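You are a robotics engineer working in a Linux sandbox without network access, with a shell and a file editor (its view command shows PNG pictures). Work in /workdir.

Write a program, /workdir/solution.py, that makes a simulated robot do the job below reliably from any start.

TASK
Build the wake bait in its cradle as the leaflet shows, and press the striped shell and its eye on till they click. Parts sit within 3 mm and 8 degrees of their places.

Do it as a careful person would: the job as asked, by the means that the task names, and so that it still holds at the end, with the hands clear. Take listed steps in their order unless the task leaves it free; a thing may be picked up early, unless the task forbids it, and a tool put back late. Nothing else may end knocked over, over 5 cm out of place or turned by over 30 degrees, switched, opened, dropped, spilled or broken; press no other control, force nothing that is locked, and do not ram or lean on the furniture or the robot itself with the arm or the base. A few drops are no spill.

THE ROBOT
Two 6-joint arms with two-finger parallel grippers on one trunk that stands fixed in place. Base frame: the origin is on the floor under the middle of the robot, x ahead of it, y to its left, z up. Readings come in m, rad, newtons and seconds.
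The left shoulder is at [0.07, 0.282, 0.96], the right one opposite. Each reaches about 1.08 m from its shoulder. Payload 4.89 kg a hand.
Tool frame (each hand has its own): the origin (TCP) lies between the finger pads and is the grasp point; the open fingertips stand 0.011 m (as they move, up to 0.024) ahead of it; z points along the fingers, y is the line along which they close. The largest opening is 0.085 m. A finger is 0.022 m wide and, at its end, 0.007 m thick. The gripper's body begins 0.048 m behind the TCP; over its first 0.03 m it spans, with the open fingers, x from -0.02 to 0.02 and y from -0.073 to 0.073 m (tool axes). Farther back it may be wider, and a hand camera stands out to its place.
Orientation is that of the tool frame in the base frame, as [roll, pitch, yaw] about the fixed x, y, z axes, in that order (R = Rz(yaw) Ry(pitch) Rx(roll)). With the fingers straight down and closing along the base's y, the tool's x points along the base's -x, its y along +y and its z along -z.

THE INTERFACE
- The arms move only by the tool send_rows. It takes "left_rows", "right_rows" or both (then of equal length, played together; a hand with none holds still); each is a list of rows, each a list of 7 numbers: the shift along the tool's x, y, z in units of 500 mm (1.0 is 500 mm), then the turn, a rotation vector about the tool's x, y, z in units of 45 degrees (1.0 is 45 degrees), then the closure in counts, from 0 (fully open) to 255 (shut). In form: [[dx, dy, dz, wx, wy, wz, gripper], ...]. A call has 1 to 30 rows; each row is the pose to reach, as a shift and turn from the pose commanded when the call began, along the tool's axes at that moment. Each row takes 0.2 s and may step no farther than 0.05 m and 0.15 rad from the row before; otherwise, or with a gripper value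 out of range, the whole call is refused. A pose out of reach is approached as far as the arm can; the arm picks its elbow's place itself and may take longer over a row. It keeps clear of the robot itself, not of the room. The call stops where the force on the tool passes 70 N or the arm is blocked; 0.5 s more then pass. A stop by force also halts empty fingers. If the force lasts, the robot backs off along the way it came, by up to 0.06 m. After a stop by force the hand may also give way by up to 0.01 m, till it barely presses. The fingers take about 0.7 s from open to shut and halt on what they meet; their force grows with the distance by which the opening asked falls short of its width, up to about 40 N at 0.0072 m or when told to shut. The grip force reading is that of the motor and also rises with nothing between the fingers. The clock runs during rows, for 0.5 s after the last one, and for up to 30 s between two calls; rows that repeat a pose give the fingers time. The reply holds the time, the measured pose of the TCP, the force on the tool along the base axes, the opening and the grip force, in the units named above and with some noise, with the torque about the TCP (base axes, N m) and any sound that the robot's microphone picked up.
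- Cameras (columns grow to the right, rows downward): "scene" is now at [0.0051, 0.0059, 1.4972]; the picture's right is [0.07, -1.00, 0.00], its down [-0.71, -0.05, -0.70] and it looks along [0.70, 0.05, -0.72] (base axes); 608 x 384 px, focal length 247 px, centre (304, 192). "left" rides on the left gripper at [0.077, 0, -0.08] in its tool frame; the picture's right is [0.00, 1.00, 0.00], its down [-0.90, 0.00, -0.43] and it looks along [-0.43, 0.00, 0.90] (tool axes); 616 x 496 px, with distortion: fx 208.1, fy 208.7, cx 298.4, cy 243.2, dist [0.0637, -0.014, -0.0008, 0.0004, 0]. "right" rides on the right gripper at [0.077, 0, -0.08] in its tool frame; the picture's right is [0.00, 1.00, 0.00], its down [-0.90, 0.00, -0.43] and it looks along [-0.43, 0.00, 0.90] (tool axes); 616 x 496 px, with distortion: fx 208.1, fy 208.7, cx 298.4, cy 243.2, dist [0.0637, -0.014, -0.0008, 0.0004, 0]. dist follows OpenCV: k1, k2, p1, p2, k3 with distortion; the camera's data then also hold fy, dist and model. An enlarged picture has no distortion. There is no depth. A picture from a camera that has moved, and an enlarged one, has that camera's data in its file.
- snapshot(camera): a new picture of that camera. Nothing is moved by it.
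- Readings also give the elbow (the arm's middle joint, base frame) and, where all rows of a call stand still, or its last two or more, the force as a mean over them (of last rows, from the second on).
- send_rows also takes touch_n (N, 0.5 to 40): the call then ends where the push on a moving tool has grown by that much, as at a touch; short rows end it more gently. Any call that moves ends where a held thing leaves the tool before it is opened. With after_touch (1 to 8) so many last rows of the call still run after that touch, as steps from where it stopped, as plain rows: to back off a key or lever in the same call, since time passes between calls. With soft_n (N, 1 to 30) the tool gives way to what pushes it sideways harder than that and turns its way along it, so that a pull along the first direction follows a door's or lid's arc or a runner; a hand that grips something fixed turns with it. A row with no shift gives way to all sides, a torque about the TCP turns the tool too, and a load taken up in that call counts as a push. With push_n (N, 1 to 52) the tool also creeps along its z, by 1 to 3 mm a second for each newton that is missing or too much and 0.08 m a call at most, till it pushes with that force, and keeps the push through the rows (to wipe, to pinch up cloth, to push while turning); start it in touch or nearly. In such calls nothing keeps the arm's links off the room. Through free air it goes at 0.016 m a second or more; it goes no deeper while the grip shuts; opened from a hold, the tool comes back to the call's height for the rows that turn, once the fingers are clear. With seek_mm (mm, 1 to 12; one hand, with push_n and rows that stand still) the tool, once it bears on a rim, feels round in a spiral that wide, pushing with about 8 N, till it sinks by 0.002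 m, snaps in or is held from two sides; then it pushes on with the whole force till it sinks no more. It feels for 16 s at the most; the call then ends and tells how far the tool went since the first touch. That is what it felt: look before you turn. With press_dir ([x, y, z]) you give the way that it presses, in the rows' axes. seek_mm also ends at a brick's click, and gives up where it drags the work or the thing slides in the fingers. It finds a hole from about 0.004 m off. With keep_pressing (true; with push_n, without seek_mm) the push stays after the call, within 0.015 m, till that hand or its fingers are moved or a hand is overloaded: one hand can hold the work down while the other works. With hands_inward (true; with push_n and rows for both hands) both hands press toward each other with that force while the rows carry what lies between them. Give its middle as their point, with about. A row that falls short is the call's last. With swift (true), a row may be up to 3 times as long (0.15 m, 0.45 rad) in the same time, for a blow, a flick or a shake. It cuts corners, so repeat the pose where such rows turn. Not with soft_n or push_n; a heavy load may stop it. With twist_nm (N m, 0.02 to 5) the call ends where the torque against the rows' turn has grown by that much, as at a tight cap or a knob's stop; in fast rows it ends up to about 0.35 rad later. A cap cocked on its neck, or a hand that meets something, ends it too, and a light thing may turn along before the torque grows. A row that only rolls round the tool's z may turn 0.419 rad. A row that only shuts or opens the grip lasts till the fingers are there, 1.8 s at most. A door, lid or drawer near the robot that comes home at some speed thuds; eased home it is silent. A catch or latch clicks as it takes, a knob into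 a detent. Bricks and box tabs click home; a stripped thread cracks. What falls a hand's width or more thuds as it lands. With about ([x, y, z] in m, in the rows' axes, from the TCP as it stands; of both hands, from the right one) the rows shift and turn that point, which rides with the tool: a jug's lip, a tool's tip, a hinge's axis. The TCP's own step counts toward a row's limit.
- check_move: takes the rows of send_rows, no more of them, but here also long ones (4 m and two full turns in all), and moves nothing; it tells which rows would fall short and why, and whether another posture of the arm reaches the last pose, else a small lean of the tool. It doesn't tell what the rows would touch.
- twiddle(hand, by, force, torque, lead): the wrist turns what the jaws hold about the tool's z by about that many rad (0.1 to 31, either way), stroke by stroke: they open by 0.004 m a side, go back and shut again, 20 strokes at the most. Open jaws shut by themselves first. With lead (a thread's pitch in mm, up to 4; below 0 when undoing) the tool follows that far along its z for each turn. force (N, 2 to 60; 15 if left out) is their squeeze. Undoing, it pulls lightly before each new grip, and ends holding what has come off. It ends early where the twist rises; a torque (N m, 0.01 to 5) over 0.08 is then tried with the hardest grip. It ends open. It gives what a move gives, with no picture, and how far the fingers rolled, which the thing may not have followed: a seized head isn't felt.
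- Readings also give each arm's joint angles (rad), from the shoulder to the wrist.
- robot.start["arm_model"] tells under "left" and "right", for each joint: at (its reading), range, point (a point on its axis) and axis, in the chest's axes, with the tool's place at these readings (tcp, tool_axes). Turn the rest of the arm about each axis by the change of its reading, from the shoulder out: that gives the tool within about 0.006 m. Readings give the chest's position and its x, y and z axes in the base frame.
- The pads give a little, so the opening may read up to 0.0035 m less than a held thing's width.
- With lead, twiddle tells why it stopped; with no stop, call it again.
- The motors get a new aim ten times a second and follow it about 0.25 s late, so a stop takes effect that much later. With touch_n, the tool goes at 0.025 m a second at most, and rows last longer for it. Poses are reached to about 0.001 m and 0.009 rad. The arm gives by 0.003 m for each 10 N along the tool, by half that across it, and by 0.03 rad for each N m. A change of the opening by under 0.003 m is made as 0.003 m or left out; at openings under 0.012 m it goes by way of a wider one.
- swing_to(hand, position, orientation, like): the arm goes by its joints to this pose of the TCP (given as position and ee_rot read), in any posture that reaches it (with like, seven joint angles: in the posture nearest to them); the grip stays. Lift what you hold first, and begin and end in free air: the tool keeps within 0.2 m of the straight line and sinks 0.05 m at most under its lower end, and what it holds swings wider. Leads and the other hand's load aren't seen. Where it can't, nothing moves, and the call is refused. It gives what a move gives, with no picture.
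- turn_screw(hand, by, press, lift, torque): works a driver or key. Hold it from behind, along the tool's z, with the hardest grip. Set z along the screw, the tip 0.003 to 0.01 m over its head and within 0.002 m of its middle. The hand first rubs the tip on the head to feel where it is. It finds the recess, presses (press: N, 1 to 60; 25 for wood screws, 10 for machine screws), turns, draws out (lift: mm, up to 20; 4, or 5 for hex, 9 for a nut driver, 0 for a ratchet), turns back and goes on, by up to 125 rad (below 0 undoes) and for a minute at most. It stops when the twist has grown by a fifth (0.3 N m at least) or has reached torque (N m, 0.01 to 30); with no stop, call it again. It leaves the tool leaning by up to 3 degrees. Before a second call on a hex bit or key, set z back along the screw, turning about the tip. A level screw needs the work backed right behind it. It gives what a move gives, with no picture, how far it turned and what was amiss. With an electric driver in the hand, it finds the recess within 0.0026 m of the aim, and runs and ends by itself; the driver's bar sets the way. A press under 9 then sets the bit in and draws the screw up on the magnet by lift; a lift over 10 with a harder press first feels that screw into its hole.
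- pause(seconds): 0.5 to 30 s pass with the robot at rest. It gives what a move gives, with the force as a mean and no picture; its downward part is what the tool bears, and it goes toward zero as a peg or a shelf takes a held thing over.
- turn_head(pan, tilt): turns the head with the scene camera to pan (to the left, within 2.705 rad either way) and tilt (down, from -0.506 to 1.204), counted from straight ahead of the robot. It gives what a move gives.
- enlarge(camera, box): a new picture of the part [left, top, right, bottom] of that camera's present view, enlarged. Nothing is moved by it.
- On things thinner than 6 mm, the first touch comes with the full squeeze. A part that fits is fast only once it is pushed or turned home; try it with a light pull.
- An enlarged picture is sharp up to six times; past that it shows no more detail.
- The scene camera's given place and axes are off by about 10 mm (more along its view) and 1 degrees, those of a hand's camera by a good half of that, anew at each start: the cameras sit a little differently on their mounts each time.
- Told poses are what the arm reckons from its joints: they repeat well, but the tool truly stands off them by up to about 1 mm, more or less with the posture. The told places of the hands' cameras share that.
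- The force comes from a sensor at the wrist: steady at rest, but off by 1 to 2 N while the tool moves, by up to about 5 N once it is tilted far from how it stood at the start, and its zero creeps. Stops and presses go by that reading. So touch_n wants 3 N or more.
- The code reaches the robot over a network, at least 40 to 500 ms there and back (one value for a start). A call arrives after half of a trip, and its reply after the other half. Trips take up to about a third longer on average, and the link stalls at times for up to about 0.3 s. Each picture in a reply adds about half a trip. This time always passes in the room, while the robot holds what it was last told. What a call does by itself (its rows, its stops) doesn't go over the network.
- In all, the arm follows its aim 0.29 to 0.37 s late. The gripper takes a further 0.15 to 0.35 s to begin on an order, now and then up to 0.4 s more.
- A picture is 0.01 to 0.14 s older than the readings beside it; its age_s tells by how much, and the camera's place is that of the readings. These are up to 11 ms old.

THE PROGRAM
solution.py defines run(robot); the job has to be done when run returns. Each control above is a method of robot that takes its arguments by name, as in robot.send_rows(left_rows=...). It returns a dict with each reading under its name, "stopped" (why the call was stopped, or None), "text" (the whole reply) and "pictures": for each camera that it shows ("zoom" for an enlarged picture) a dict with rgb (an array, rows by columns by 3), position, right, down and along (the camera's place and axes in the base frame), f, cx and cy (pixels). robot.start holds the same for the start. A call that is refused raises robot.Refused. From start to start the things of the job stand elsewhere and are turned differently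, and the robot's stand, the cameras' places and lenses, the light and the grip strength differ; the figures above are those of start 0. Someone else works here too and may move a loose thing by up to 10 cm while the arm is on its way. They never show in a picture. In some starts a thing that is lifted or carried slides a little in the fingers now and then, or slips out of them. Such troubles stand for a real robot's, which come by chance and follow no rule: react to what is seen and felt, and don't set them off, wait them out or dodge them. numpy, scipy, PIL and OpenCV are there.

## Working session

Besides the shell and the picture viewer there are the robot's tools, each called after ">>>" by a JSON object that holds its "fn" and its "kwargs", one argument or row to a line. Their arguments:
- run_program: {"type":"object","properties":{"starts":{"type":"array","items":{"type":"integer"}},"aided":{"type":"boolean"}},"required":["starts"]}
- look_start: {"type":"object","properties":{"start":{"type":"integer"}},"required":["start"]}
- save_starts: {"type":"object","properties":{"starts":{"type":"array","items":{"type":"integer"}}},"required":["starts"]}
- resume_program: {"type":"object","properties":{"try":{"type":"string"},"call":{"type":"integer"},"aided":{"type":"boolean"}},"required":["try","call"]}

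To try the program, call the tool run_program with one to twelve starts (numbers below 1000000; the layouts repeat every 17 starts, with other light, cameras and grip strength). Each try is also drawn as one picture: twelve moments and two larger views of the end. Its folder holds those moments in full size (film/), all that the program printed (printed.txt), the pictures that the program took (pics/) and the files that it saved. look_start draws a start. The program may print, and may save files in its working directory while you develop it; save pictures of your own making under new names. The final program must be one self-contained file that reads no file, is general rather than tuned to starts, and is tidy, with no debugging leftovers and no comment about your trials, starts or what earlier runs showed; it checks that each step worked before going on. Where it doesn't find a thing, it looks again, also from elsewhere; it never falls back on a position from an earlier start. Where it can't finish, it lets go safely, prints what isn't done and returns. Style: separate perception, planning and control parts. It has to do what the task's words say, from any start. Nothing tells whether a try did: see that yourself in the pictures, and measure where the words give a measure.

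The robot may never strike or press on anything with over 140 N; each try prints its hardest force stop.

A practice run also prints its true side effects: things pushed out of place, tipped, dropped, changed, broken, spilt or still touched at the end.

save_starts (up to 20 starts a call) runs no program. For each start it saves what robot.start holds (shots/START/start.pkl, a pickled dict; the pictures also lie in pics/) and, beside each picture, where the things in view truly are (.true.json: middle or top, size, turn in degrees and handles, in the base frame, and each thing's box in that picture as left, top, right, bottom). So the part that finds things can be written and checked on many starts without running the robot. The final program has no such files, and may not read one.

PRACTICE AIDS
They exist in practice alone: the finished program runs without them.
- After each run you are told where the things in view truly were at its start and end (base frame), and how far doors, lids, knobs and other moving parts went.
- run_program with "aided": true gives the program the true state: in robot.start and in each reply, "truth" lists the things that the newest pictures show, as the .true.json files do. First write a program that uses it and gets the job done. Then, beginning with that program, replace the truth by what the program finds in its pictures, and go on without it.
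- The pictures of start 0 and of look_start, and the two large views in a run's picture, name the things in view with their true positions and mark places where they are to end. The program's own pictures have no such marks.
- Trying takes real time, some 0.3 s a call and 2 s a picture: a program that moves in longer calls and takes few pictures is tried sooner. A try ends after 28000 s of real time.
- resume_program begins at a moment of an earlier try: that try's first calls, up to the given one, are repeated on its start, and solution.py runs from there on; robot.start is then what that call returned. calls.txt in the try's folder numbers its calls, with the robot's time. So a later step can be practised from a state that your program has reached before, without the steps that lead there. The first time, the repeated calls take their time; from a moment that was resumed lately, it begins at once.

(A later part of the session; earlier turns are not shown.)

```bash
cd /workdir; cat src/86_fitter.py src/70_arm.py
```

```text
# ======================================================================================
# Control: handling the parts
# ======================================================================================

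def span_for(shape):
    """The width of a picture that shows a part well."""
    return max(0.06, 1.2 * shape.size)


def squeezed(width):
    """The opening to ask for that grips a width firmly."""
    return 0.95 * width - 5 * MM


class Fitter:
    """Picks parts up, passes them on, puts them in and presses them home, and checks each of these."""

    # Offsets at which a part is tried, the first measure toward the camera, whose sight is least sure that way.
    SEARCH = 0.7 * MM * np.array([(0, 0), (1, 0), (-1, 0), (2, 0), (-2, 0), (0.5, 1), (-0.5, -1), (-0.5, 1), (0.5, -1),
                                  (3, 0), (-3, 0), (0, 2), (0, -2)])
    PUSHES = (10, 16, 24, 32, 40, 46, 52)

    def __init__(self, crew, surveyor):
        self.crew, self.surveyor, self.bench, self.planner = crew, surveyor, crew.bench, crew.planner
        self.vain_presses = 0       # since a part was last picked up

    def approach(self, arm, part, stance):
        """Hover over a loose part and take a last look at it; returns the stance's pose corrected by that look."""
        lift = shift(z=self.planner.headroom(self.crew.arms.index(arm), part, stance))
        self.planner.shunned.append(stance.tool)
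        arm.jaws(stance.opening)
        self.crew.travel(arm, shift(z=7 * MM) @ lift @ stance.tool)
        part.support = 0
        view = arm.look(place(part.pose), span_for(part.shape))
        seen = fit(part.shape, part.pose, [view], (3, 1.5, 0.8, 0.5), (2.5, 2.5, 0.7, 2, 2, 4), self.bench.blockers())
        if seen.support < SEEN or distance(seen.pose, part.pose) > 4 * MM:
            raise Trouble(f"the {part.shape.name} is not where it was")
        goal, part.pose = seen.pose @ inv(part.pose) @ stance.tool, seen.pose
        arm.glide(lift @ goal)
        return goal

    @staticmethod
    def reach_in(arm, goal):
        if arm.feel(goal, 2 * MM) and distance(arm.tool, goal) > 2.5 * MM:
            raise Trouble(f"something is in the way of the {arm.side} hand")

    @staticmethod
    def close_on(arm, stance):
        arm.jaws(squeezed(stance.width))
        narrowest = (stance.width + max(squeezed(stance.width), 0)) / 2
        if not narrowest < arm.opening < stance.width + 3 * MM:
            amiss = "nothing" if arm.opening <= narrowest else "something too wide"
            arm.jaws(stance.opening)
            raise Trouble(f"the {arm.side} hand closed on {amiss}")

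    def pick(self, arm, part, stance):
        """Grip a part and lift it; for a flat one the fingertips go right down onto what it lies on.

        A shell's roll is hard to see, so one that does not lie on the bare board is only lifted to be laid there.
        """
        goal = self.approach(arm, part, stance)
        flat = np.ptp(apply(part.pose, part.shape.bulk)[:, 2]) < 6 * MM
        tries = int(self.bench.lies_flat(part)) if part.shape in SHELLS else Load.tries
        with arm.dipping():
            self.reach_in(arm, shift(z=-2 * MM * flat) @ goal)
            self.close_on(arm, stance)
            self.bench.loose.remove(part)
            held = shift(*place(inv(arm.tool) @ goal) * [1, 0, 1]) @ inv(goal) @ part.pose
            arm.load, self.vain_presses = Load(part.shape, held, stance.width, tries), 0
            arm.rise_to(goal[2, 3] + 0.035)
        self.regard(arm)
        self.planner.shunned.pop()

    @staticmethod
    def regard(arm, depth_slack=1.0):
        """Look how the part sits in the hand; returns whether it has stayed as it was."""
        load = arm.load
        view = arm.look(place(arm.tool @ load.held), span_for(load.shape))
        found = in_hand(load.shape, load.held, arm.tool, view, depth_slack)
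        if found.support < 0.35:
            load.tries -= 1
            raise Trouble(f"the {load.shape.name} is not to be seen in the {arm.side} hand")
        before, load.held = load.held, inv(arm.tool) @ found.pose
        return np.linalg.norm(apply(before, load.shape.bulk) - apply(load.held, load.shape.bulk), axis=1).max() < 2.5 * MM

    def let_go(self, arm, opening, at):
        """Open the hand; until it is seen, the part counts as lying at the given pose."""
        shape, arm.load = arm.load.shape, None
        self.bench.add(Fit(shape, at, 0))
        arm.jaws(opening)
        return self.bench.loose[-1]

    def write_off(self, arm):
        """Note that what a hand held has fallen down."""
        if arm.load:
            shape, at, arm.load = arm.load.shape, arm.tool @ arm.load.held, None
            floor = self.bench.ground()[self.bench.grid.index(place(at))]
            self.bench.add(Fit(shape, shift(z=floor - lowest(shape, at)) @ at, 0))

    def set_down(self, arm):
        stance = self.planner.aside(self.crew.arms.index(arm), arm.tool, arm.load)
        if stance is None:
            raise Trouble(f"there is no room to set the {arm.load.shape.name} down")
        self.planner.given_up.append(arm.load.width)
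        self.crew.travel(arm, shift(z=0.035) @ stance.tool)
        with arm.dipping():
            arm.lower(0.041, 1.5 * MM)
            self.let_go(arm, stance.opening, arm.tool @ arm.load.held)

    def rake(self, arm, part, stance, pull):
        """Draw a shell along with the fingertips."""
        goal = self.approach(arm, part, stance)
        with arm.dipping(7 * MM):
            self.reach_in(arm, goal)
            part.pose = pose(pull) @ part.pose
            arm.feel(pose(pull) @ goal, 3 * MM, 12)
            arm.glide(pose(-3 * MM * unit(pull)) @ arm.tool)

    def drag(self, arm, part, stance, move):
        """Slide a part along under the fingertips."""
        goal = self.approach(arm, part, stance)
        arm.jaws(stance.width)
        with arm.dipping(7 * MM):
            if arm.feel(shift(z=-6 * MM) @ goal, MM) and distance(arm.tool, goal) < 6 * MM:
                part.pose = pose(move) @ part.pose
                arm.wipe(move, 5)

    def hand_over(self, giver, route):
        taker, load = self.crew.partner(giver), giver.load
        giving, taking = self.planner.meeting(route)
        self.crew.travel(giver, giving.tool)
        if not self.regard(giver):
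            return
        load.tries -= 1
        grip, part = route.handover[1].tool, giver.tool @ load.held
        taker.jaws(taking.opening)
        self.crew.travel(taker, part @ grip @ shift(z=-BACK_OFF), alone=False)
        try:
            taker.glide(part @ grip @ shift(z=-0.025))
            view = taker.look(place(part), span_for(load.shape))
            seen = fit(load.shape, part, [view], (2.4, 1.2, 0.6), (1.2, 1.2, 1.2, 1, 1, 1), hand_solids(giver.tool, giver.opening))
            part = seen.pose if seen.support > SEEN else part
            taker.line_up(part @ grip @ shift(z=-0.02), tip_reach(taking.width) * Z[None])
            self.reach_in(taker, taker.tool @ shift(z=0.02))
            self.close_on(taker, taking)
            giver.load, taker.load = None, Load(load.shape, inv(grip), taking.width, load.tries + 1)
            giver.jaws(giving.opening)
        finally:
            empty = taker if giver.load else giver
            empty.glide(empty.tool @ shift(z=-BACK_OFF), 0.008)
        self.regard(taker, depth_slack=3)

    def insert(self, arm, step, stance):
        bench, load = self.bench, arm.load
        placing = inv(bench.seat(step)) @ stance.part
        self.crew.travel(arm, self.planner.lookout(self.crew.arms.index(arm), step, stance))
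        if not self.regard(arm):
            return
        self.surveyor.refit_base(arm, step)
        load.tries -= 1
        seat = bench.seat(step)
        goal = seat @ placing @ inv(load.held)
        arm.glide(shift(z=arm.tool[2, 3] - goal[2, 3]) @ goal, 0.02)
        with arm.dipping():
            self.seek(arm, step, goal, placing[2, 3])
            part = self.let_go(arm, stance.opening, seat @ pose(rot=placing[:3, :3]))
        if self.surveyor.sits(step, part.pose, [arm.look(place(seat), span_for(step.shape))]):
            bench.build(step, part)

    def seek(self, arm, step, goal, lift):
        """Lower a part into its seat, which lies by the lift under its goal; where it stalls, try a little to the side."""
        seat = self.bench.seat(step)
        points = apply(inv(goal) @ shift(z=lift) @ seat, LEADING_POINTS[step.shape])
        above = shift(z=step.entry + 2.5 * MM - lift) @ goal
        arm.glide(above, 0.006)
        for offset in self.SEARCH[:9 if step.shape in SHELLS else None]:
            arm.line_up(pose(level(goal)[:3, :2] @ offset) @ above, points)
            arm.lower(round(arm.tool[2, 3] - goal[2, 3] + (0.5 if step.drop else 2) * MM, 3), MM)
            if arm.tool[2, 3] - goal[2, 3] + lift < step.sunk:
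                return
            arm.rise_to(above[2, 3])
        raise Trouble(f"the {step.name} does not go in")

    def press(self, step):
        """Press a part home with the shut fingertips, harder and harder until it clicks; one that stands too high is not forced."""
        crown = apply(self.bench.seat(step) @ inv(step.seat), step.crown)
        hand, tool = self.planner.pressing(crown)
        arm = self.crew.arms[hand]
        self.crew.travel(arm, shift(z=0.025) @ tool)
        arm.jaws(0)
        with arm.dipping():
            arm.glide(shift(z=8 * MM) @ tool)
            ready = arm.lower(13 * MM, MM) and apply(arm.tool, fingertips(0, 0))[:, 2].min() < crown[2] + 2.2 * MM
            for newtons in self.PUSHES if ready else ():
                arm.push(newtons)
                if self.crew.heard_click():
                    return self.bench.clicked.append(step)
        self.vain_presses += 1
        self.bench.doubt(step)
        raise Trouble(f"the {step.name} does not click")


# ======================================================================================
# Control: one arm
# ======================================================================================

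class Slip(Trouble):
    """What a hand held has left it."""

    def __init__(self, arm):
        super().__init__(f"a part slipped out of the {arm.side} hand")
        self.arm = arm


class Arm:
    """One arm with its gripper and camera."""

    SHIFT_GRAIN, TURN_GRAIN = MM, np.radians(0.5)       # the arm takes its aims in steps of this size

    def __init__(self, robot, side):
        self.robot, self.side = robot, side
        model, chest = robot.start["arm_model"][side], np.array(robot.start["chest position"])
        self.kin = Kinematics(model, chest)
        self.camera = HandCamera(robot.start["pictures"][side], pose(model["tcp"] + chest, np.transpose(model["tool_axes"])))
        self.home = pose([0.42, np.sign(self.kin.base[1]) * 0.45, 1.08]) @ DOWN
        self.closure, self.load, self.heard = 0, None, ""
        self.drift = np.eye(4)      # from the tool's pose as read to its pose as the last picture tells it
        self.read(robot.start)

    @property
    def tool(self):
        return self.reading @ self.drift

    def read(self, reply):
        rot = Rotation.from_euler("xyz", reply[f"{self.side}_ee_rot"]).as_matrix()
        self.reading, self.opening = pose(reply[f"{self.side}_position"], rot), reply[f"{self.side}_gripper_width"]

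    def call(self, control, **arguments):
        try:
            reply = getattr(self.robot, control)(**arguments)
        except self.robot.Refused as refusal:
            raise Trouble(str(refusal)) from refusal
        self.heard += str(reply.get("heard") or "")
        return reply

    def play(self, poses, **options):
        """Send tool poses as rows; returns whether the call ended at a touch."""
        steps = self.drift @ inv(self.tool) @ np.asarray(poses) @ inv(self.drift)
        rows = np.c_[place(steps) / 0.5, rotvec(steps) / (np.pi / 4), np.full(len(steps), self.closure)]
        reply = self.call("send_rows", **{f"{self.side}_rows": rows.tolist()}, **options)
        self.read(reply)
        stopped = reply["stopped"] or ""
        if "left the tool" in stopped:
            raise Slip(self)
        if stopped and "as was asked" not in stopped:
            raise Surprise(f"the {self.side} hand was stopped: {stopped}")
        return bool(stopped)

    def follow(self, poses):
        """Follow a path through free air and come to rest at its end."""
        for part in np.array_split([*poses, poses[-1]], len(poses) // 24 + 1):
            self.play(part)
            if distance(self.tool, part[-1]) > 8 * MM:
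                raise Trouble(f"the {self.side} hand fell short of its way")

    def glide(self, goal, step=0.012):
        """Go straight to a pose. Out of a push the hand lags behind its aim, so it may take more than one call."""
        for _ in range(4):
            self.play([*self.kin.between(self.tool, goal, step, 0.1)[:28], goal])
            if distance(self.tool, goal) < 1.8 * MM:
                return
        raise Trouble(f"the {self.side} hand does not reach its aim")

    def rise_to(self, height):
        if height > self.tool[2, 3] + MM:
            self.glide(shift(z=height - self.tool[2, 3]) @ self.tool, 0.008)

    @contextlib.contextmanager
    def dipping(self, extra=0.0):
        """Whatever happens meanwhile, the hand afterwards rises straight to its present height, or by some extra more."""
        height = self.tool[2, 3] + extra
        try:
            yield
        finally:
            self.rise_to(height)

    def line_up(self, goal, points):
        """Bring some points of the tool's frame over their places, more finely than the grain of the arm's aims."""
        def miss(tools):
            offsets = apply(tools, points) - apply(goal, points)
            offsets[..., 2] -= offsets[..., 2].mean(-1, keepdims=True)
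            return np.hypot(np.sqrt((offsets ** 2).sum(-1).mean(-1)), 0.015 * np.linalg.norm(rotvec(tools @ inv(goal)), axis=-1))

        for _ in range(4):
            turns = np.round(rotvec(goal @ inv(self.tool)) / self.TURN_GRAIN) + corners(*[range(-2, 3)] * 3)
            rot = (turn(turns * self.TURN_GRAIN) @ self.tool)[:, :3, :3]
            way = apply(goal, points).mean(0) - rot @ points.mean(0) - place(self.tool)
            options = pose(place(self.tool) + np.round(way / self.SHIFT_GRAIN) * self.SHIFT_GRAIN, rot)
            if miss(self.tool) < miss(options).min() + 0.1 * MM and distance(self.tool, goal) < 2 * MM:
                return
            self.play([options[miss(options).argmin()]] * 2)

    def feel(self, goal, step, newtons=TOUCH):
        """Go straight toward a pose until the tool touches something; returns whether it did."""
        poses = [*self.kin.between(self.tool, goal, step, 0.05), goal]
        return any(self.play(part, touch_n=newtons) for part in np.array_split(poses, len(poses) // 31 + 1))

    def lower(self, depth, step):
        return self.feel(shift(z=-depth) @ self.tool, step)

    def push(self, newtons):
        self.play([self.tool] * 6, push_n=newtons)

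    def wipe(self, move, newtons):
        """Make a level move while pressing down."""
        way = self.kin.between(self.tool, pose(move) @ self.tool, 5 * MM, 0.1)
        self.play([self.tool, *way, way[-1]], push_n=newtons, press_dir=(-self.reading[2, :3]).tolist())

    def jaws(self, opening):
        closure = int(np.clip(round(255 * (1 - opening / FULL_OPENING)), 0, 255))
        if closure != self.closure:
            self.closure = closure
            self.play([self.tool] * 2)

    def look(self, target, span):
        """A picture of the given width around a point."""
        picture = self.call("enlarge", camera=self.side, box=self.camera.frame(self.tool, target, span))["pictures"]["zoom"]
        self.drift = inv(self.reading) @ camera_pose(picture) @ inv(self.camera.told_mount)
        return View(picture, self.camera, hand_solids(self.tool, self.opening))
```

```bash
cd /workdir; cat src/58_routes.py
```

```text
# ======================================================================================
# Planning: how a part gets to its seat
# ======================================================================================

TAKING_SPARES, LEAVING_SPARES = (11 * MM, 6 * MM), (4 * MM,)
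HANDOVER_SPARE, BACK_OFF = 10 * MM, 60 * MM
HANDOVER_COST, DETOUR_COST, DARING_COST = 2.5, 1.5, 3.0


@dataclass
class Route:
    """Which hand takes a part and how; then how it puts it in or passes it on. With neither, it sets it aside."""
    hand: int
    pick: Stance = None
    put: Stance = None
    handover: tuple = None      # the stances of the giving and the taking hand in the part's frame


@dataclass
class Load:
    """A part in a hand: its pose in the tool's frame, its width between the pads, and the tries left with this grip."""
    shape: Shape
    held: np.ndarray
    width: float
    tries: int = 3


class InHand:
    """Stands in for the stances at the start of a route when the part is held already."""

    def __init__(self, load):
        self.grips = Grips(inv(load.held)[None], np.array([load.width]), np.array([load.width]), np.zeros(1))
        self.bounds = np.zeros(1)

    def best(self, grip):
        return 0.0, None


def box_gap(first, second, relative):
    """A lower bound on the distance between two boxes, for poses of the second in the frame of the first."""
    def one_way(own, other, at):
        middle = at[..., :3, :3] @ other.mean(0) + place(at) - own.mean(0)
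        return (abs(middle) - abs(at[..., :3, :3]) @ np.ptp(other, axis=0) / 2 - np.ptp(own, axis=0) / 2).max(-1)

    return np.maximum(one_way(first, second, relative), one_way(second, first, inv(relative)))


def plan_meeting(kins, homes, terrain, board, grips):
    """A pose for a part, over the board if it can be, at which both hands reach their grips (the left one first)."""
    turns = pairs(tilts([(angle, round(22 * np.sin(angle))) for angle in np.arange(1, 11) * np.pi / 11]), spins(24))
    for x in np.arange(board[0, 3] - 0.08, 0.5, -0.05):
        parts = pairs(pose(corners((x,), (0, -0.12, 0.12), board[2, 3] + np.array([0.12, 0.19, 0.26]))), turns)
        left, right = parts @ grips[0], parts @ grips[1]
        poses = [(kin, tools @ shift(z=-back)) for back in (BACK_OFF, 0) for kin, tools in zip(kins, (left, right))]
        costs = (tightness(np.min([kin.room(tools) for kin, tools in poses], 0), 9 * MM, 30 * MM) + 4 * parts[:, 2, 3]
                 + np.maximum(left[:, 2, 2], right[:, 2, 2]) + 0.6 * (left[:, 1, 2] - right[:, 1, 2]) + abs(parts[:, 1, 3]))
        for batch in cheapest(costs):
            for i in batch[np.min([terrain.clearance(kin, tools[batch], FULL_OPENING) for kin, tools in poses], 0) > 15 * MM]:
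                if all(kin.room(kin.between(home, tools[i], 0.02, 0.06)).min() > 5 * MM for home, (kin, tools) in zip(homes, poses)):
                    return parts[i]
    raise Trouble("the hands cannot meet")


class Planner:
    """Plans for the two arms on the bench as it is known."""

    def __init__(self, kins, homes, bench):
        self.kins, self.homes, self.bench = kins, homes, bench
        self.shunned, self.known = [], (None, None)
        self.given_up = []      # the widths of the grips that ended in setting a part aside, in the present step

    def terrain(self, floor=None, without=None, daring=0):
        heights = self.bench.heights(without, daring)
        if floor is not None:
            return Terrain(self.bench.grid, heights, floor)
        if not np.array_equal(heights, self.known[0]):
            self.known = heights, Terrain(self.bench.grid, heights, self.bench.table - 0.01)
        return self.known[1]

    def grips(self, shape):
        """The grips of a shape; those of a kind that was given up more than once cost more."""
        grips = grips_of(shape)
        extra = (np.isclose(grips.widths[:, None], self.given_up).sum(1) - 1).clip(0)
        return replace(grips, costs=grips.costs + extra - extra.min()) if extra.any() else grips

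    def picks(self, part, without, daring=0):
        terrain, grips = self.terrain(self.bench.floor_under(part), without, daring), self.grips(part.shape)
        return {hand: Stances(kin, terrain, part.shape, part.pose, grips, TAKING_SPARES, 0, self.shunned)
                for hand, kin in enumerate(self.kins)}

    def from_bench(self, part, step):
        """The cost and the best route for a loose part. Where it is hemmed in, the hand has to feel its way to it."""
        best = np.inf, None
        for daring in range(4 if self.bench.hemmed_in(part) else 1):
            if best[0] > DARING_COST * (daring + 2):
                cost, route = self.from_picks(self.picks(part, part, daring), part, step)
                best = cheaper(best, (cost + DARING_COST * daring, route))
        return best

    def from_picks(self, starts, part, step):
        best = self.onward(starts, step, part)
        cost, pick, hand = cheaper(*((*start.handiest(), hand) for hand, start in starts.items()))
        if cost + DETOUR_COST + 0.5 < best[0]:
            load = Load(part.shape, inv(pick.tool) @ pick.part, pick.width)
            best = cheaper(best, (cost + self.detour(hand, pick.tool, load, step, part), Route(hand, pick)))
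        return best

    def from_hand(self, hand, tool, load, step):
        """The best route for a part that is held."""
        best = self.onward({hand: InHand(load)}, step)
        if best[0] > DETOUR_COST + 0.5:
            best = cheaper((self.detour(hand, tool, load, step), Route(hand)), best)
        return best[1]

    def detour(self, hand, tool, load, step, part=None):
        """What it costs to set a part down in the open and to take it from there."""
        stance = self.aside(hand, tool, load, part)
        if stance is None:
            return np.inf
        return DETOUR_COST + min(self.onward(self.picks(Fit(load.shape, stance.part, 1), part), step, part)[0], 12)

    def onward(self, starts, step, part=None):
        terrain = self.terrain(self.bench.lure[2, 3] + step.floor, part)
        best = np.inf, None

        @functools.lru_cache(maxsize=None)
        def puts(hand, grips):
            return Stances(self.kins[hand], terrain, step.shape, self.bench.seat(step), grips, LEAVING_SPARES, step.drop, self.shunned)

        for hand, start in starts.items():
            end, costs = puts(hand, start.grips), start.grips.costs
            direct = best_of(costs + start.bounds + end.bounds, lambda i: (
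                costs[i] + start.best(i)[0] + end.best(i)[0], Route(hand, start.best(i)[1], end.best(i)[1])))
            best = cheaper(best, direct)
        for hand, start in starts.items():
            if best[0] > HANDOVER_COST + 1 + (start.bounds + start.grips.costs).min():
                best = cheaper(best, self.passed_on(hand, start, puts(1 - hand, grips_of(step.shape)), step.shape))
        return best

    def passed_on(self, hand, start, end, shape):
        """The best route in which one hand passes the part to the other."""
        grips = end.grips
        chosen = np.argsort(grips.costs + end.bounds)[:120]
        end_costs = np.array([grips.costs[i] + end.best(i)[0] for i in chosen])
        chosen, end_costs = chosen[np.isfinite(end_costs)], end_costs[np.isfinite(end_costs)]
        if not len(chosen):
            return np.inf, None
        symmetries = SYMMETRIES[shape][np.arange(len(SYMMETRIES[shape])) % 6 < 2]
        takers, end_costs = pairs(symmetries, grips.tools[chosen]), np.tile(end_costs, len(symmetries))
        width = grips.widths[chosen[0]]
        taking = Stance(None, np.eye(4), width, grips.spans[chosen[0]] + HANDOVER_SPARE)
        taker_hulls = hand_hulls(width, taking.opening)

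        def fitting(i, boxes):
            """For each taking grip, its cost beside giving grip i, judged by the first boxes of both hands."""
            relative = inv(start.grips.tools[i]) @ takers
            costs = np.where(relative[:, 2, 2] < 0.3, end_costs - 0.3 * (1 - relative[:, 2, 2]) + 0.6, np.inf)
            hulls = hand_hulls(start.grips.widths[i], start.grips.widths[i] + HANDOVER_SPARE)
            for a, b in itertools.product(range(boxes), repeat=2):
                open_ = np.isfinite(costs)
                gap = box_gap(hulls[a], taker_hulls[b], relative[open_])
                costs[open_] += 1.5 * tightness(gap, 0.7 * MM, 4 * MM) if a == b == 0 else tightness(gap, 4 * MM, 8 * MM)
            return costs

        def evaluate(i):
            costs = HANDOVER_COST + start.grips.costs[i] + start.best(i)[0] + fitting(i, 4)
            giving = Stance(start.grips.tools[i], np.eye(4), start.grips.widths[i], start.grips.widths[i] + HANDOVER_SPARE)
            return costs.min(), Route(hand, start.best(i)[1], handover=(giving, replace(taking, tool=takers[costs.argmin()])))

        bounds = HANDOVER_COST + start.grips.costs + start.bounds
        bounds[np.argsort(bounds)[1200:]] = np.inf
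        for i in np.flatnonzero(np.isfinite(bounds)):
            bounds[i] += fitting(i, 1).min()
        return best_of(bounds, evaluate)

    def meeting(self, route):
        """The stances of the giving and the taking hand in the air."""
        grips = [stance.tool for stance in route.handover][::1 - 2 * route.hand]
        part = plan_meeting(self.kins, self.homes, self.terrain(), self.bench.board, grips)
        return [replace(stance, tool=part @ stance.tool, part=part) for stance in route.handover]

    def headroom(self, hand, part, stance):
        """How far above a stance the hand is clear of the part and of all else."""
        tips = apply(stance.tool, fingertips(stance.width, stance.opening))[:, 2].min()
        lifts = apply(part.pose, part.shape.bulk)[:, 2].max() - tips + np.arange(5, 130, 5) * MM
        gaps = self.terrain().clearance(self.kins[hand], pose(np.outer(lifts, Z)) @ stance.tool, stance.opening)
        return lifts[np.argmax(np.minimum(gaps, 0.4 * MM))]

    def lookout(self, hand, step, stance):
        """Where a hand waits over the lure so that its camera sees both the part and its seat."""
        hover = shift(z=step.entry + 15 * MM) @ stance.tool
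        if step.shape not in SHELLS:
            return hover
        tools = pose(np.outer((0.06, -0.06, 0.04, -0.04), self.bench.lure[:3, 1]) + 0.015 * Z) @ hover
        kin = self.kins[hand]
        gaps = np.minimum(kin.room(tools), self.terrain().clearance(kin, tools, stance.opening))
        return tools[np.argmax(np.minimum(gaps, 12 * MM))]

    def openness(self, points, floor, without):
        """How far points lie from the nearest thing on a floor, or from its edge."""
        bare = abs(self.bench.heights(without) - floor) < MM
        return cv2.distanceTransform(bare.astype(np.uint8), cv2.DIST_L2, 5)[self.bench.grid.index(points)] * self.bench.grid.cell

    def farness(self, points):
        """From 0 where a hand can stand upright over the points to 1 where neither can."""
        return ramp(np.max([kin.room(pose(points + 0.06 * Z) @ DOWN) for kin in self.kins], 0), 0.025, -0.02)

    def aside(self, hand, tool, load, without=None):
        """The stance in which a hand sets its load down on a clear spot of the board, or None."""
        kin, board, opening = self.kins[hand], self.bench.board, load.width + 6 * MM
        if angle_between(tool[:3, 2], -Z) > Stances.STEEPEST + 0.05:
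            tool = swing(tool[:3, 2], -Z) @ tool
        tool, bulk = pose(rot=tool[:3, :3]), apply(load.held, load.shape.bulk)
        depth = min(apply(tool, bulk)[:, 2].min(), apply(tool, fingertips(load.width, opening))[:, 2].min())
        spots = apply(board, corners(np.linspace(-0.15, 0.15, 21), np.linspace(-0.255, 0.255, 35), (-depth,)))
        tools = pairs(pose(spots), spins(16) @ tool)
        parts = tools @ load.held
        room = self.openness(apply(tools, bulk[::len(bulk) // 25]), board[2, 3], without).min(1)
        costs = (3 * tightness(room, 5 * MM, 40 * MM) + tightness(kin.room(shift(z=0.04) @ tools), 3 * MM, 20 * MM)
                 + 2 * self.farness(place(parts)) + distance(parts, board))
        for shunned in self.shunned:
            costs += 2 * ramp(distance(tools, shunned), 0.1, 0.02)
        terrain = self.terrain(board[2, 3], without)
        for batch in cheapest(costs):
            for i in batch[terrain.clearance(kin, tools[batch], opening) > 4 * MM]:
                return Stance(tools[i], parts[i], load.width, opening)
        return None

    def pulls(self, part, floor):
        """Level moves that would draw a shell broadside into the open, and their costs."""
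        moves = np.vstack([circle(length, n=24) for length in (0.02, 0.03, 0.04, 0.05)]) @ level(part.pose)[:3, :3].T
        ways = apply(part.pose, part.shape.bulk[::4]) + np.multiply.outer((0.3, 0.5, 0.75, 1), moves)[:, :, None]
        room = self.openness(ways, floor, part).min(2)
        costs = 2 * tightness(room[-1] * (room.min(0) > 0), 3 * MM, 25 * MM) + 30 * (0.05 - np.linalg.norm(moves, axis=1))
        return moves, costs + 4 * abs(unit(moves) @ part.pose[:3, 0])

    def rake(self, part):
        """The cost, and the hand, its stance behind a shell that lies too far off, and the move by which it draws it nearer."""
        floor, bulk, best = self.bench.floor_under(part), apply(part.pose, part.shape.bulk), (np.inf, None)
        width, height = 0.07, 3 * MM
        with_part, without_part = self.terrain(floor), self.terrain(floor, part)
        leans = pairs(turn(Y, np.radians(np.arange(0, 56, 5))), spins(2) @ DOWN)
        for (hand, kin), (move, cost) in itertools.product(enumerate(self.kins), list(zip(*self.pulls(part, floor)))):
            ahead = unit(move)
            nearing = ahead @ unit((kin.base - place(part.pose)) * [1, 1, 0])
            if nearing < 0.6 or cost >= best[0]:
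                continue
            tools = turn(Z, np.arctan2(move[1], move[0])) @ leans
            tips = apply(tools, fingertips(width, width))
            rear = place(part.pose) + ahead * ((bulk - place(part.pose)) @ ahead).min()
            spots = rear - np.outer((tips @ ahead).max(1), ahead)
            tools = pose(np.c_[spots[:, :2], floor + height - tips[..., 2].min(1)]) @ tools
            tools = pairs(pose(np.outer(np.arange(4, 30, 3) * -MM, ahead)), tools)
            costs = (cost + 1 - nearing + tightness(kin.room(shift(z=0.03) @ tools), 2 * MM, 15 * MM)
                     + angle_between(tools[:, :3, 2], -Z) + aversion(tools, self.shunned))
            for batch in cheapest(np.where(costs < best[0], costs, np.inf)):
                gaps = with_part.clearance(kin, tools[batch], width)
                for i, gap in zip(batch[gaps > 3 * MM], gaps[gaps > 3 * MM]):
                    way = move + ahead * gap
                    if costs[i] < best[0] and without_part.clearance(kin, pose(np.linspace(0, way, 6)) @ tools[i], width).min() > 2 * MM:
                        best = costs[i], (hand, Stance(tools[i], part.pose, width, width), way)
        return best

    def slides(self, part, terrain):
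        """Level moves after which a part could be gripped, and their costs."""
        bench, bulk, grips = self.bench, apply(part.pose, part.shape.bulk[::3]), grips_of(part.shape)
        moves = np.vstack([circle(length * MM, n=24) for length in (14, 22, 34, 50, 70, 100, 135)]) @ bench.cradle[:3, :3].T
        ways = bulk + np.multiply.outer(np.linspace(0, 1, 12), moves)[:, :, None]
        snagged = (terrain.gap(ways) == 0).mean(2)
        overhang = (bench.flat[bench.grid.index(ways[-1])] < terrain.floor - MM).mean(1)
        brink = min(part.pose[0, 3] - 2 * MM, apply(bench.board, BOARD_EDGE)[:, 0].min() - 5 * MM)
        costs = 4 * overhang + 12 * np.linalg.norm(moves, axis=1) + 30 * (snagged.max(0) - snagged[0])
        costs[(snagged.max(0) > snagged[0] + 0.04) | (part.pose[0, 3] + moves[:, 0] < brink)] = np.inf
        few = grips.some(np.flatnonzero(grips.costs < 3), 6000 // len(SYMMETRIES[part.shape]))
        for i in np.flatnonzero(np.isfinite(costs)):
            costs[i] += min(Stances(kin, terrain, part.shape, pose(moves[i]) @ part.pose, few, (18 * MM,)).handiest(40)[0]
                            for kin in self.kins)
        return moves, costs

    def drag(self, part):
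        """The cost, and the hand, its stance on top of a part that cannot be gripped, and the move by which it slides the part."""
        terrain, best = self.terrain(min(self.bench.floor_under(part), self.bench.board[2, 3]), part), (np.inf, None)
        width, count = (35 * MM, 2) if part.shape in SHELLS else (0.0, 12)
        body = apply(part.pose, part.shape.solids[0].points)
        top = np.r_[(place(part.pose) if part.shape in SHELLS else body.mean(0))[:2], body[:, 2].max()]
        tools = pose(rot=level(part.pose)[:3, :3]) @ pairs(spins(count), turn(Y, np.radians(np.arange(-20, 41, 10)))) @ DOWN
        tips = apply(tools, fingertips(width, width))
        tools = pose(top - np.average(tips, 1, np.exp(-tips[..., 2:] / MM) + 0 * tips)) @ tools
        moves, move_costs = self.slides(part, terrain)
        for move, cost in sorted(zip(moves, move_costs), key=lambda each: each[1]):
            ways = pose(np.linspace(0, move, 5) - 2 * MM * Z)[:, None] @ tools
            for hand, kin in enumerate(self.kins) if cost < best[0] else ():
                gaps = terrain.clearance(kin, ways.reshape(-1, 4, 4), width).reshape(5, -1).min(0)
                costs = (cost + tightness(kin.room(shift(z=0.03) @ ways).min(0), 2 * MM, 15 * MM) + tightness(gaps, 0.4 * MM, 5 * MM)
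                         + 2 * angle_between(tools[:, :3, 2], -Z) + aversion(tools, self.shunned))
                best = cheaper(best, (costs.min(), (hand, Stance(tools[costs.argmin()], part.pose, width, max(width, 0.04)), move)))
        return best

    def pressing(self, point):
        """The hand, and the pose in which its shut fingertips stand on a point."""
        tools = pose(point) @ pairs(tilts(((0.1, 8), (0.2, 8), (0.3, 8))), spins(12) @ DOWN @ shift(z=-tip_reach(0)))
        costs = np.array([tightness(kin.room(shift(z=0.03) @ tools), 2 * MM, 15 * MM) + 6 * angle_between(tools[:, :3, 2], -Z)
                          - 0.1 * kin.room(tools) + 0.3 * abs(tools[:, :3, 1] @ self.bench.lure[:3, 0]) for kin in self.kins])
        hand, i = np.unravel_index(costs.argmin(), costs.shape)
        if not np.isfinite(costs.min()):
            raise Trouble("the lure is out of reach")
        return hand, tools[i]
```

```bash
cd /workdir; cat src/82_survey.py src/40_world.py
```

```text
# ======================================================================================
# Control: looking
# ======================================================================================

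SEEN, SURE = 0.4, 0.6       # the supports from which a fit is believed where a thing is expected, and anywhere


def sight_cradle(robot):
    """The cradle's rough pose, from the head's camera."""
    rows, columns = robot.start["pictures"]["scene"]["rgb"].shape[:2]
    middle = [columns // 4, rows // 4, 3 * columns // 4, 3 * rows // 4]
    for pan, tilt in ((0, 0.75), (0.35, 0.75), (-0.35, 0.75), (0, 0.5), (0, 1.0)):
        robot.turn_head(pan=pan, tilt=tilt)
        view = View(robot.enlarge(camera="scene", box=middle)["pictures"]["zoom"])
        found = find_large(CRADLE, [view], Grid((0.8, 0), (0.5, 0.7), 4 * MM), USUAL_HEIGHT, 15)
        if found.support > SEEN:
            return level(found.pose)
    raise Trouble("the cradle is not to be seen")


class Surveyor:
    """Takes the pictures that keep the knowledge of the bench up to date."""

    # Azimuth and angle of the camera, yaw of the hand and bearing of the target, for the left arm.
    CALIBRATION_VIEWS = ((0, 0, 0, 0.1), (3.1, 0.6, -0.6, 0.35), (1.9, 0.6, 1.0, 0.3),
                         (0, 0, 1.6, 0.0), (1.5, 0.4, 2.8, 0.3), (-2.3, 0.5, -1.6, 0.1))
    CLOSE_VIEWS = ((0, 0.15), (2.2, 0.55), (-2.2, 0.55))
    SWEEPS = ((5, 3, 0.3), (7, 4, 0.22))        # pictures along and across the board, and their distance
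    SEARCHES = ((5, 2), (150, 6))               # spots tried for each missing part, and close looks that may be in vain

    def __init__(self, crew):
        self.crew, self.bench = crew, crew.bench
        self.decoys = []        # poses at which a close look showed no part

    def cradle_in(self, view):
        return find_large(CRADLE, [view], Grid(place(self.bench.cradle), 0.3, 2 * MM), self.bench.cradle[2, 3], 20)

    def circle_cradle(self, arm):
        """Fits and sightings of the cradle from several sides."""
        bench, side, sightings, mounts = self.bench, np.sign(arm.kin.base[1]), [], []
        found = self.cradle_in(self.crew.view(place(bench.cradle), Z, 0.34, 0.5, arm))
        if found.support > SEEN:
            bench.move_cradle(level(found.pose))
        for azimuth, angle, yaw, bearing in self.CALIBRATION_VIEWS:
            view = self.crew.view(place(bench.cradle), slanted(side * azimuth, angle), 0.27, 0.31, arm, side * yaw, bearing)
            found = self.cradle_in(view)
            sightings.append((found, sighting(view, found.pose)))
            mounts.append(place(inv(arm.reading) @ view.told))
        arm.camera.told_mount[:3, 3] = np.mean(mounts, 0)
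        return sightings

    def calibrate(self):
        """Find the cradle exactly, and with it how each hand's camera sits and sees colours."""
        seen = [each for arm in self.crew.arms for each in self.circle_cradle(arm)]
        best = max((found for found, _ in seen), key=lambda found: found.support).pose
        sightings = [each for found, each in seen if found.support > 0.55 and found.pose[:3, 0] @ best[:3, 0] > 0.99]
        views = [view for view, *_ in sightings]
        if min(sum(view.lens is arm.camera for view in views) for arm in self.crew.arms) < 4:
            raise Trouble("the hands' cameras do not see the cradle well")
        cradle, scatter = calibrate(sightings, level(best))
        if scatter > 3.5 * MM:
            for arm in self.crew.arms:
                arm.camera.correction = np.eye(4)
            raise Trouble("the pictures do not agree on where the cradle is")
        self.bench.move_cradle(cradle)
        ring = corners((-0.14, 0.14), (-0.08, 0.08), (-PLATE_HEIGHT,))[[0, 2, 3, 1]]
        self.match_colours(views, apply(cradle, trace(ring, 5 * MM)[0]))

    @staticmethod
    def match_colours(views, points_on_board):
        for lens in {view.lens for view in views}:
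            lens.board_colour = median_colour([view for view in views if view.lens is lens], points_on_board)

    def find_board(self):
        middle = place(self.bench.cradle) - PLATE_HEIGHT * Z
        views = []
        for arm in self.crew.arms[::-1]:
            views.append(self.crew.view(middle, Z, 0.42, 0.9, arm, bearing=0.3))
            found = find_large(BOARD, views, Grid(middle, 0.6, 5 * MM), middle[2], 1)
            if found.support > SEEN:
                return self.bench.lay_out(shift(z=middle[2] - found.pose[2, 3]) @ level(found.pose))
        raise Trouble("the board is not to be seen")

    def sweep(self, along, across, reach):
        """Overlapping pictures of the board and its surroundings."""
        board = self.bench.board
        spots = [(x, y, 0) for i, y in enumerate(np.linspace(0.29, -0.29, along) * np.sign(board[1, 1]))
                 for x in np.linspace(-0.143, 0.143, across)[::(-1) ** i]]
        views = [self.crew.view(spot, Z, reach, 1.6 * reach) for spot in apply(board, spots)]
        self.match_colours(views, apply(board, corners(np.linspace(-0.16, 0.16, 17), np.linspace(-0.27, 0.27, 28), (0,))))
        return views

    def take_stock(self):
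        """Map the bench afresh and find the loose parts, with a closer sweep if any is missing.

        A doubtful find is taken only where there is no other part for the next step.
        """
        bench, doubtful = self.bench, []
        for sweep in self.SWEEPS:
            known = [part for part in bench.loose if part.support > SURE]
            sheets = self.map_bench(self.sweep(*sweep))
            for depth, patience in self.SEARCHES:
                doubtful += self.find_small_parts(self.hints(sheets, depth), known, patience)
            self.search_seats()
            if not any(bench.missing(step.shape) for step in STEPS):
                break
        for part in sorted(doubtful, key=self.prospect, reverse=True):
            if part.shape is bench.pending()[0].shape and all(other.shape is not part.shape for other in bench.loose):
                self.enter(part)
        bench.stale = False

    def prospect(self, find):
        """The promise of a find, which fades with each close look there that was in vain."""
        return find.promise * 0.6 ** sum(distance(find.pose, decoy) < 9 * MM for decoy in self.decoys)

    def find_large_things(self, views):
        bench = self.bench
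        grid = Grid(place(bench.board), (0.3, 0.41), 3 * MM)
        on_board = grid.footprint(apply(bench.board, BOARD_EDGE), 0.04)
        plate = find_large(PLATE, views, grid, bench.board[2, 3] + PLATE_HEIGHT, 1, on_board)
        if plate.support > SEEN:
            bench.move_cradle(max(level(plate.pose) @ spins(2), key=lambda at: at[:3, 0] @ bench.cradle[:3, 0]))
        for shape, height in ((POCKETED, SHELL_DEPTH), (STRIPED, 4 * MM)):
            for floor in (0, PLATE_HEIGHT, PLATE_HEIGHT + SHELL_DEPTH) if bench.missing(shape) else ():
                found = find_large(shape, views, grid, bench.board[2, 3] + floor + height, 3 if floor == 0 else 15, on_board)
                if found.support > SEEN:
                    bench.add(found)
                    break

    def map_bench(self, views):
        """Enter the large things; returns the views laid onto the bench."""
        bench = self.bench
        bench.loose = []
        self.find_large_things(views)
        bench.furnish(views)
        return [Sheet(view, bench.grid, bench.board[2, 3] + 10 * MM) for view in views]

    def hints(self, sheets, depth):
        """What may be the small parts that are missing, the likeliest first; depth is the count of spots tried for each."""
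        bench, ground = self.bench, self.bench.ground()
        allowed = bench.open_to_search(ground)
        counts = {kind: depth * sum(map(bench.missing, kind)) for kind in KINDS}
        hints = [hint for kind in KINDS if counts[kind] for hint in candidates(kind, sheets, bench.grid, ground, allowed, counts[kind])]
        return sorted(hints, key=self.prospect, reverse=True)

    def find_small_parts(self, hints, known, patience):
        """Enter the known parts that are still in their places and look closely at the other hints; returns the doubtful finds."""
        misses = []
        for hint in hints:
            kind, spot = kind_of(hint.shape), place(hint.pose)
            if self.bench.occupied(hint.pose) or not any(map(self.bench.missing, kind)):
                continue
            same = [part for part in known if part.shape in kind and distance(part.pose, hint.pose) < 3.5 * MM]
            if same:
                self.enter(same[0])
            elif len(misses) < patience:
                found = self.identify(kind, self.close_views(spot), spot)
                if not (found and found.support > SURE and self.enter(found)):
                    misses.append(found)
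                    self.decoys.append(hint.pose)
        return [found for found in misses if found and found.support > SEEN]

    def search_seats(self):
        """Look whether a small part that is missing has fallen into an open seat."""
        bench = self.bench
        for step in bench.pending() if LOWER_SHELL in bench.built else ():
            if step.shape is bench.pending()[0].shape and step.shape not in SHELLS and bench.missing(step.shape):
                self.enter(self.confirm(step.shape, bench.seat(step), self.close_views(place(bench.seat(step)))))

    def enter(self, part):
        """Enter a part that was found unless it is one too many or known already; returns whether it was."""
        new = part is not None and self.bench.missing(part.shape) and (part.shape in SHELLS or not self.bench.occupied(part.pose))
        if new:
            self.bench.add(part)
        return new

    def close_views(self, spot, reach=0.2, span=0.11):
        return [self.crew.view(spot, slanted(*direction), reach, span) for direction in self.CLOSE_VIEWS]

    def identify(self, kind, views, spot):
        return close_up(kind, views, spot, self.bench.ground()[self.bench.grid.index(spot)])

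    def confirm(self, shape, at, views):
        """The fit of a part if it is about where it is thought to be."""
        found = refit(shape, at, views, (3, 1.5, 0.8), (3, 3, 3, 6, 6, 10), self.bench.blockers())
        return found if found.support > SURE else None

    def find_again(self, part):
        """Look at a part that was handled; if it is not there, the whole bench has to be searched."""
        spot = place(part.pose)
        views = self.close_views(spot, 0.26, 0.32) if part.shape in SHELLS else self.close_views(spot)
        self.bench.loose.remove(part)
        found = self.confirm(part.shape, part.pose, views)
        if found is None and part.shape in SHELLS:
            found = find_large(part.shape, views, Grid(spot, 0.2, 2 * MM), spot[2], 15)
        elif found is None:
            found = self.identify(kind_of(part.shape), views, spot)
        if not (found and found.support > SURE and self.enter(found)):
            self.bench.stale = True

    def refit_base(self, arm, step):
        """Fit what a part goes into from where the hand is, so that the arm's errors of posture drop out."""
        bench = self.bench
        shape, at = bench.base()
        blockers = bench.blockers(but=UPPER_SHELL if shape is STRIPED else LOWER_SHELL)
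        blockers += [(solid, arm.tool @ arm.load.held) for solid in arm.load.shape.solids]
        view = arm.look(place(bench.seat(step)), 0.24 if step.shape in SHELLS else 0.11)
        found = fit(shape, at, [view], (4, 2, 1, 0.6), (3, 3, 0.8, 0.5 if shape is CRADLE else 2.5, 0.5, 2), blockers, at)
        if found.support < SEEN:
            if shape is POCKETED:
                bench.doubt(LOWER_SHELL)
            raise Surprise(f"the {shape.name} is not where it was")
        if step.shape is EYE:
            view = arm.look(apply(found.pose, SOCKET), 0.05)
            socket = fit(EYE_SOCKET, found.pose, [view], (1.2, 0.6), (1.5, 1.5, 0.2, 0.2, 0.1, 0.1), blockers, at)
            found = socket if socket.support > SEEN else found
        bench.move_base(found.pose)

    def sits(self, step, at, views):
        """Whether the views show a part in its seat."""
        bench = self.bench
        found = refit(step.shape, at, views, (2, 1, 0.6), (1.5, 1.5, 2, 3, 3, 5), bench.blockers(but=step), bench.lure)
        sits = found.support > (SURE if step is LOWER_SHELL else SEEN) and bench.seated(step, found.pose)
        if sits and step is LOWER_SHELL:
            bench.lure = found.pose
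        return sits

    def inspect(self):
        """Before the lure is shut, look whether its parts are still in their seats; returns whether all could be judged."""
        bench = self.bench
        views = self.close_views(place(bench.lure), 0.22, 0.24)
        for step in sorted(bench.built, key=STEPS.index):
            if not self.sits(step, bench.seat(step), views):
                bench.doubt(step)
                if step is LOWER_SHELL:
                    return False
        return True


# ======================================================================================
# Perception: what is known of the bench
# ======================================================================================

class Bench:
    """The cradle, the board, what stands around them, the loose parts, and the parts that are built in.

    A loose part whose support is 0 has not been seen since it was last handled.
    """

    def __init__(self, cradle):
        self.cradle, self.lure = cradle, cradle @ shift(z=SHELL_DEPTH)
        self.board = shift(*cradle[:2, 3], cradle[2, 3] - PLATE_HEIGHT)
        self.grid = Grid(place(cradle), 0.5, 10 * MM)
        self.flat = np.full(self.grid.size[::-1], self.table, np.float32)
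        self.fixed = self.flat + CLUTTER_HEIGHT
        self.loose, self.built, self.clicked = [], [], []
        self.stale = True

    @property
    def table(self):
        return self.board[2, 3] - BOARD_HEIGHT

    def move_cradle(self, cradle):
        self.cradle, self.lure = cradle, cradle @ inv(self.cradle) @ self.lure

    def lay_out(self, board):
        """Map the board and the table around it."""
        self.board = board
        self.grid = Grid(place(board), (np.ptp(apply(board, BOARD_EDGE)[:, :2], axis=0) / 2 + 0.13).round(3), MM)
        self.flat = np.where(self.under(BOARD, board), board[2, 3], self.table).astype(np.float32)
        self.fixed = self.flat + CLUTTER_HEIGHT

    def furnish(self, views):
        """Map the stands on the board and the large things around it."""
        covered = self.under(BOARD, self.board, 6 * MM) | self.under(CRADLE, self.cradle, 8 * MM)
        for part in self.loose:
            covered |= self.under(part.shape, part.pose, 10 * MM)
        taken = clutter(bare_table(views, self.grid, self.board) | covered, self.grid) & ~covered
        behind = np.arange(self.grid.size[0]) > self.grid.cells(apply(self.board, BOARD_EDGE))[:, 0].max()
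        wooden = stands(views, self.grid, self.board)
        for shape, at in self.things():
            if shape in SHELLS:
                wooden &= ~self.under(shape, at, 8 * MM)
        self.fixed = self.flat + (taken * np.where(behind, LEAFLET_HEIGHT, CLUTTER_HEIGHT) + wooden * FIXTURE_HEIGHT).astype(np.float32)

    def under(self, shape, at, margin=0.0):
        return self.grid.footprint(apply(at, shape.bulk), margin)

    def seat(self, step):
        """Where a part rests in the lure; one that has still to be pressed home stands a little proud."""
        return self.lure @ shift(z=MM * (step.crown is not None and step not in self.clicked)) @ step.seat

    def seated(self, step, at):
        """Whether a pose is that of a part in its seat."""
        return distance(at, self.seat(step)) < 2.4 * MM and askew(step.shape, self.seat(step), at) < np.radians(6.5)

    def lies_flat(self, part):
        """Whether a part has the bare board under all of it."""
        return (abs(self.heights(part)[self.under(part.shape, part.pose)] - self.board[2, 3]) > MM).mean() < 0.02

    def over_cradle(self, part):
        return (self.under(CRADLE, self.cradle) & self.under(part.shape, part.pose)).any()

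    def hemmed_in(self, part):
        """Whether one of the large things around the board is within a hand's width of a part."""
        return (self.fixed - self.flat)[self.under(part.shape, part.pose, 0.07)].max() > 2 * FIXTURE_HEIGHT

    def base(self):
        """The shape that the next part goes into, with its pose made level at its proper height."""
        shape, at, height = CRADLE, self.cradle, PLATE_HEIGHT
        for step in (LOWER_SHELL, UPPER_SHELL):
            if step in self.built:
                shape, at = step.shape, self.seat(step)
                height = PLATE_HEIGHT + SHELL_DEPTH + distance(at, self.lure)
        return shape, shift(z=self.board[2, 3] + height - at[2, 3]) @ level(at)

    def move_base(self, at):
        shape, _ = self.base()
        if shape is CRADLE:
            self.move_cradle(level(at))
        else:
            self.lure = at @ inv(self.seat(UPPER_SHELL if shape is STRIPED else LOWER_SHELL)) @ self.lure

    def blockers(self, but=None):
        """The bodies of the parts that are built in, as they block a view."""
        return [(solid, self.seat(step)) for step in self.built if step is not but for solid in step.shape.solids]

    def pending(self):
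        return [step for step in STEPS if step not in (self.built if step.crown is None else self.clicked)]

    def things(self):
        """The shapes on the board with their poses."""
        return ([(CRADLE, self.cradle)] + [(step.shape, self.seat(step)) for step in self.built]
                + [(part.shape, part.pose) for part in self.loose])

    def heaped(self, heights, things):
        heights = heights.copy()
        for shape, at in things:
            for body in shape.bodies:
                cells, tops = body.roof(at, self.grid)
                heights[cells] = np.maximum(heights[cells], tops)
        return heights

    def ground(self):
        """The heights of the surfaces on which a small part may lie."""
        plate = np.where(self.under(CRADLE, self.cradle), self.cradle[2, 3], self.flat).astype(np.float32)
        return self.heaped(plate, [thing for thing in self.things() if thing[0] is POCKETED])

    def floor_under(self, part):
        """The height of the surface on which a part rests, its stand left aside."""
        points = apply(part.pose, part.shape.bulk)
        levels = self.ground()[self.grid.index(points)]
        return max(levels[levels < points[:, 2].min() + 3 * MM], default=self.table)

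    def open_to_search(self, ground):
        """The cells where a small part may lie that is not yet known."""
        allowed = self.fixed < ground + 2 * FIXTURE_HEIGHT
        allowed[:, :int(self.grid.cells(apply(self.board, BOARD_EDGE))[:, 0].min() - 60)] = False
        for peg in apply(self.cradle, PEGS):
            allowed &= ~self.grid.footprint(circle(8 * MM, peg))
        for shape, at in self.things()[1:]:
            for loop in POCKETS if shape is POCKETED else [shape.bulk]:
                allowed &= ~self.grid.footprint(apply(at, loop), 3 * MM)
        return allowed

    def add(self, part):
        """Enter a loose part; a ball that is well above the ground has a stand under it."""
        bottom, floor = lowest(part.shape, part.pose), self.floor_under(part)
        if part.shape not in SHELLS:
            part.pose = settled(part.shape, part.pose, floor)
        if part.shape is BALL and bottom > floor + 6 * MM:
            self.fixed[self.grid.footprint(circle(5 * MM, place(part.pose)))] = bottom + 2 * MM
        self.loose.append(part)

    def build(self, step, part):
        self.loose.remove(part)
        self.built.append(step)

    def doubt(self, step):
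        """Take a part that was built in for a loose one that has to be looked at."""
        self.built.remove(step)
        self.add(Fit(step.shape, self.seat(step), 0))

    def occupied(self, at):
        """Whether a known small part or a peg of the cradle takes up this place."""
        places = [place(where) for shape, where in self.things()[1:] if shape not in SHELLS]
        return np.linalg.norm([*places, *apply(self.cradle, PEGS + 8 * MM * Z)] - place(at), axis=1).min() < 9.5 * MM

    def missing(self, shape):
        """How many parts of a shape are neither built in nor known to lie about."""
        return sum(step.shape is shape for step in STEPS) - sum(each is shape for each, _ in self.things())

    def heights(self, without=None, daring=0):
        """The height of everything but one loose part.

        The large things around the board are mapped on the safe side; daring (0 to 3) takes them for slimmer and lower.
        """
        rise = self.fixed - self.flat
        if daring:
            shrunk = cv2.erode(rise, self.grid.disc(3 * daring * MM)) * (1 - 0.12 * daring)
            rise = np.where(rise > 2 * FIXTURE_HEIGHT, shrunk, rise)
        if without is not None:
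            rise[self.under(without.shape, without.pose, MM)] = 0
        return self.heaped(self.flat + rise, [thing for thing in self.things() if not without or thing[1] is not without.pose])
```

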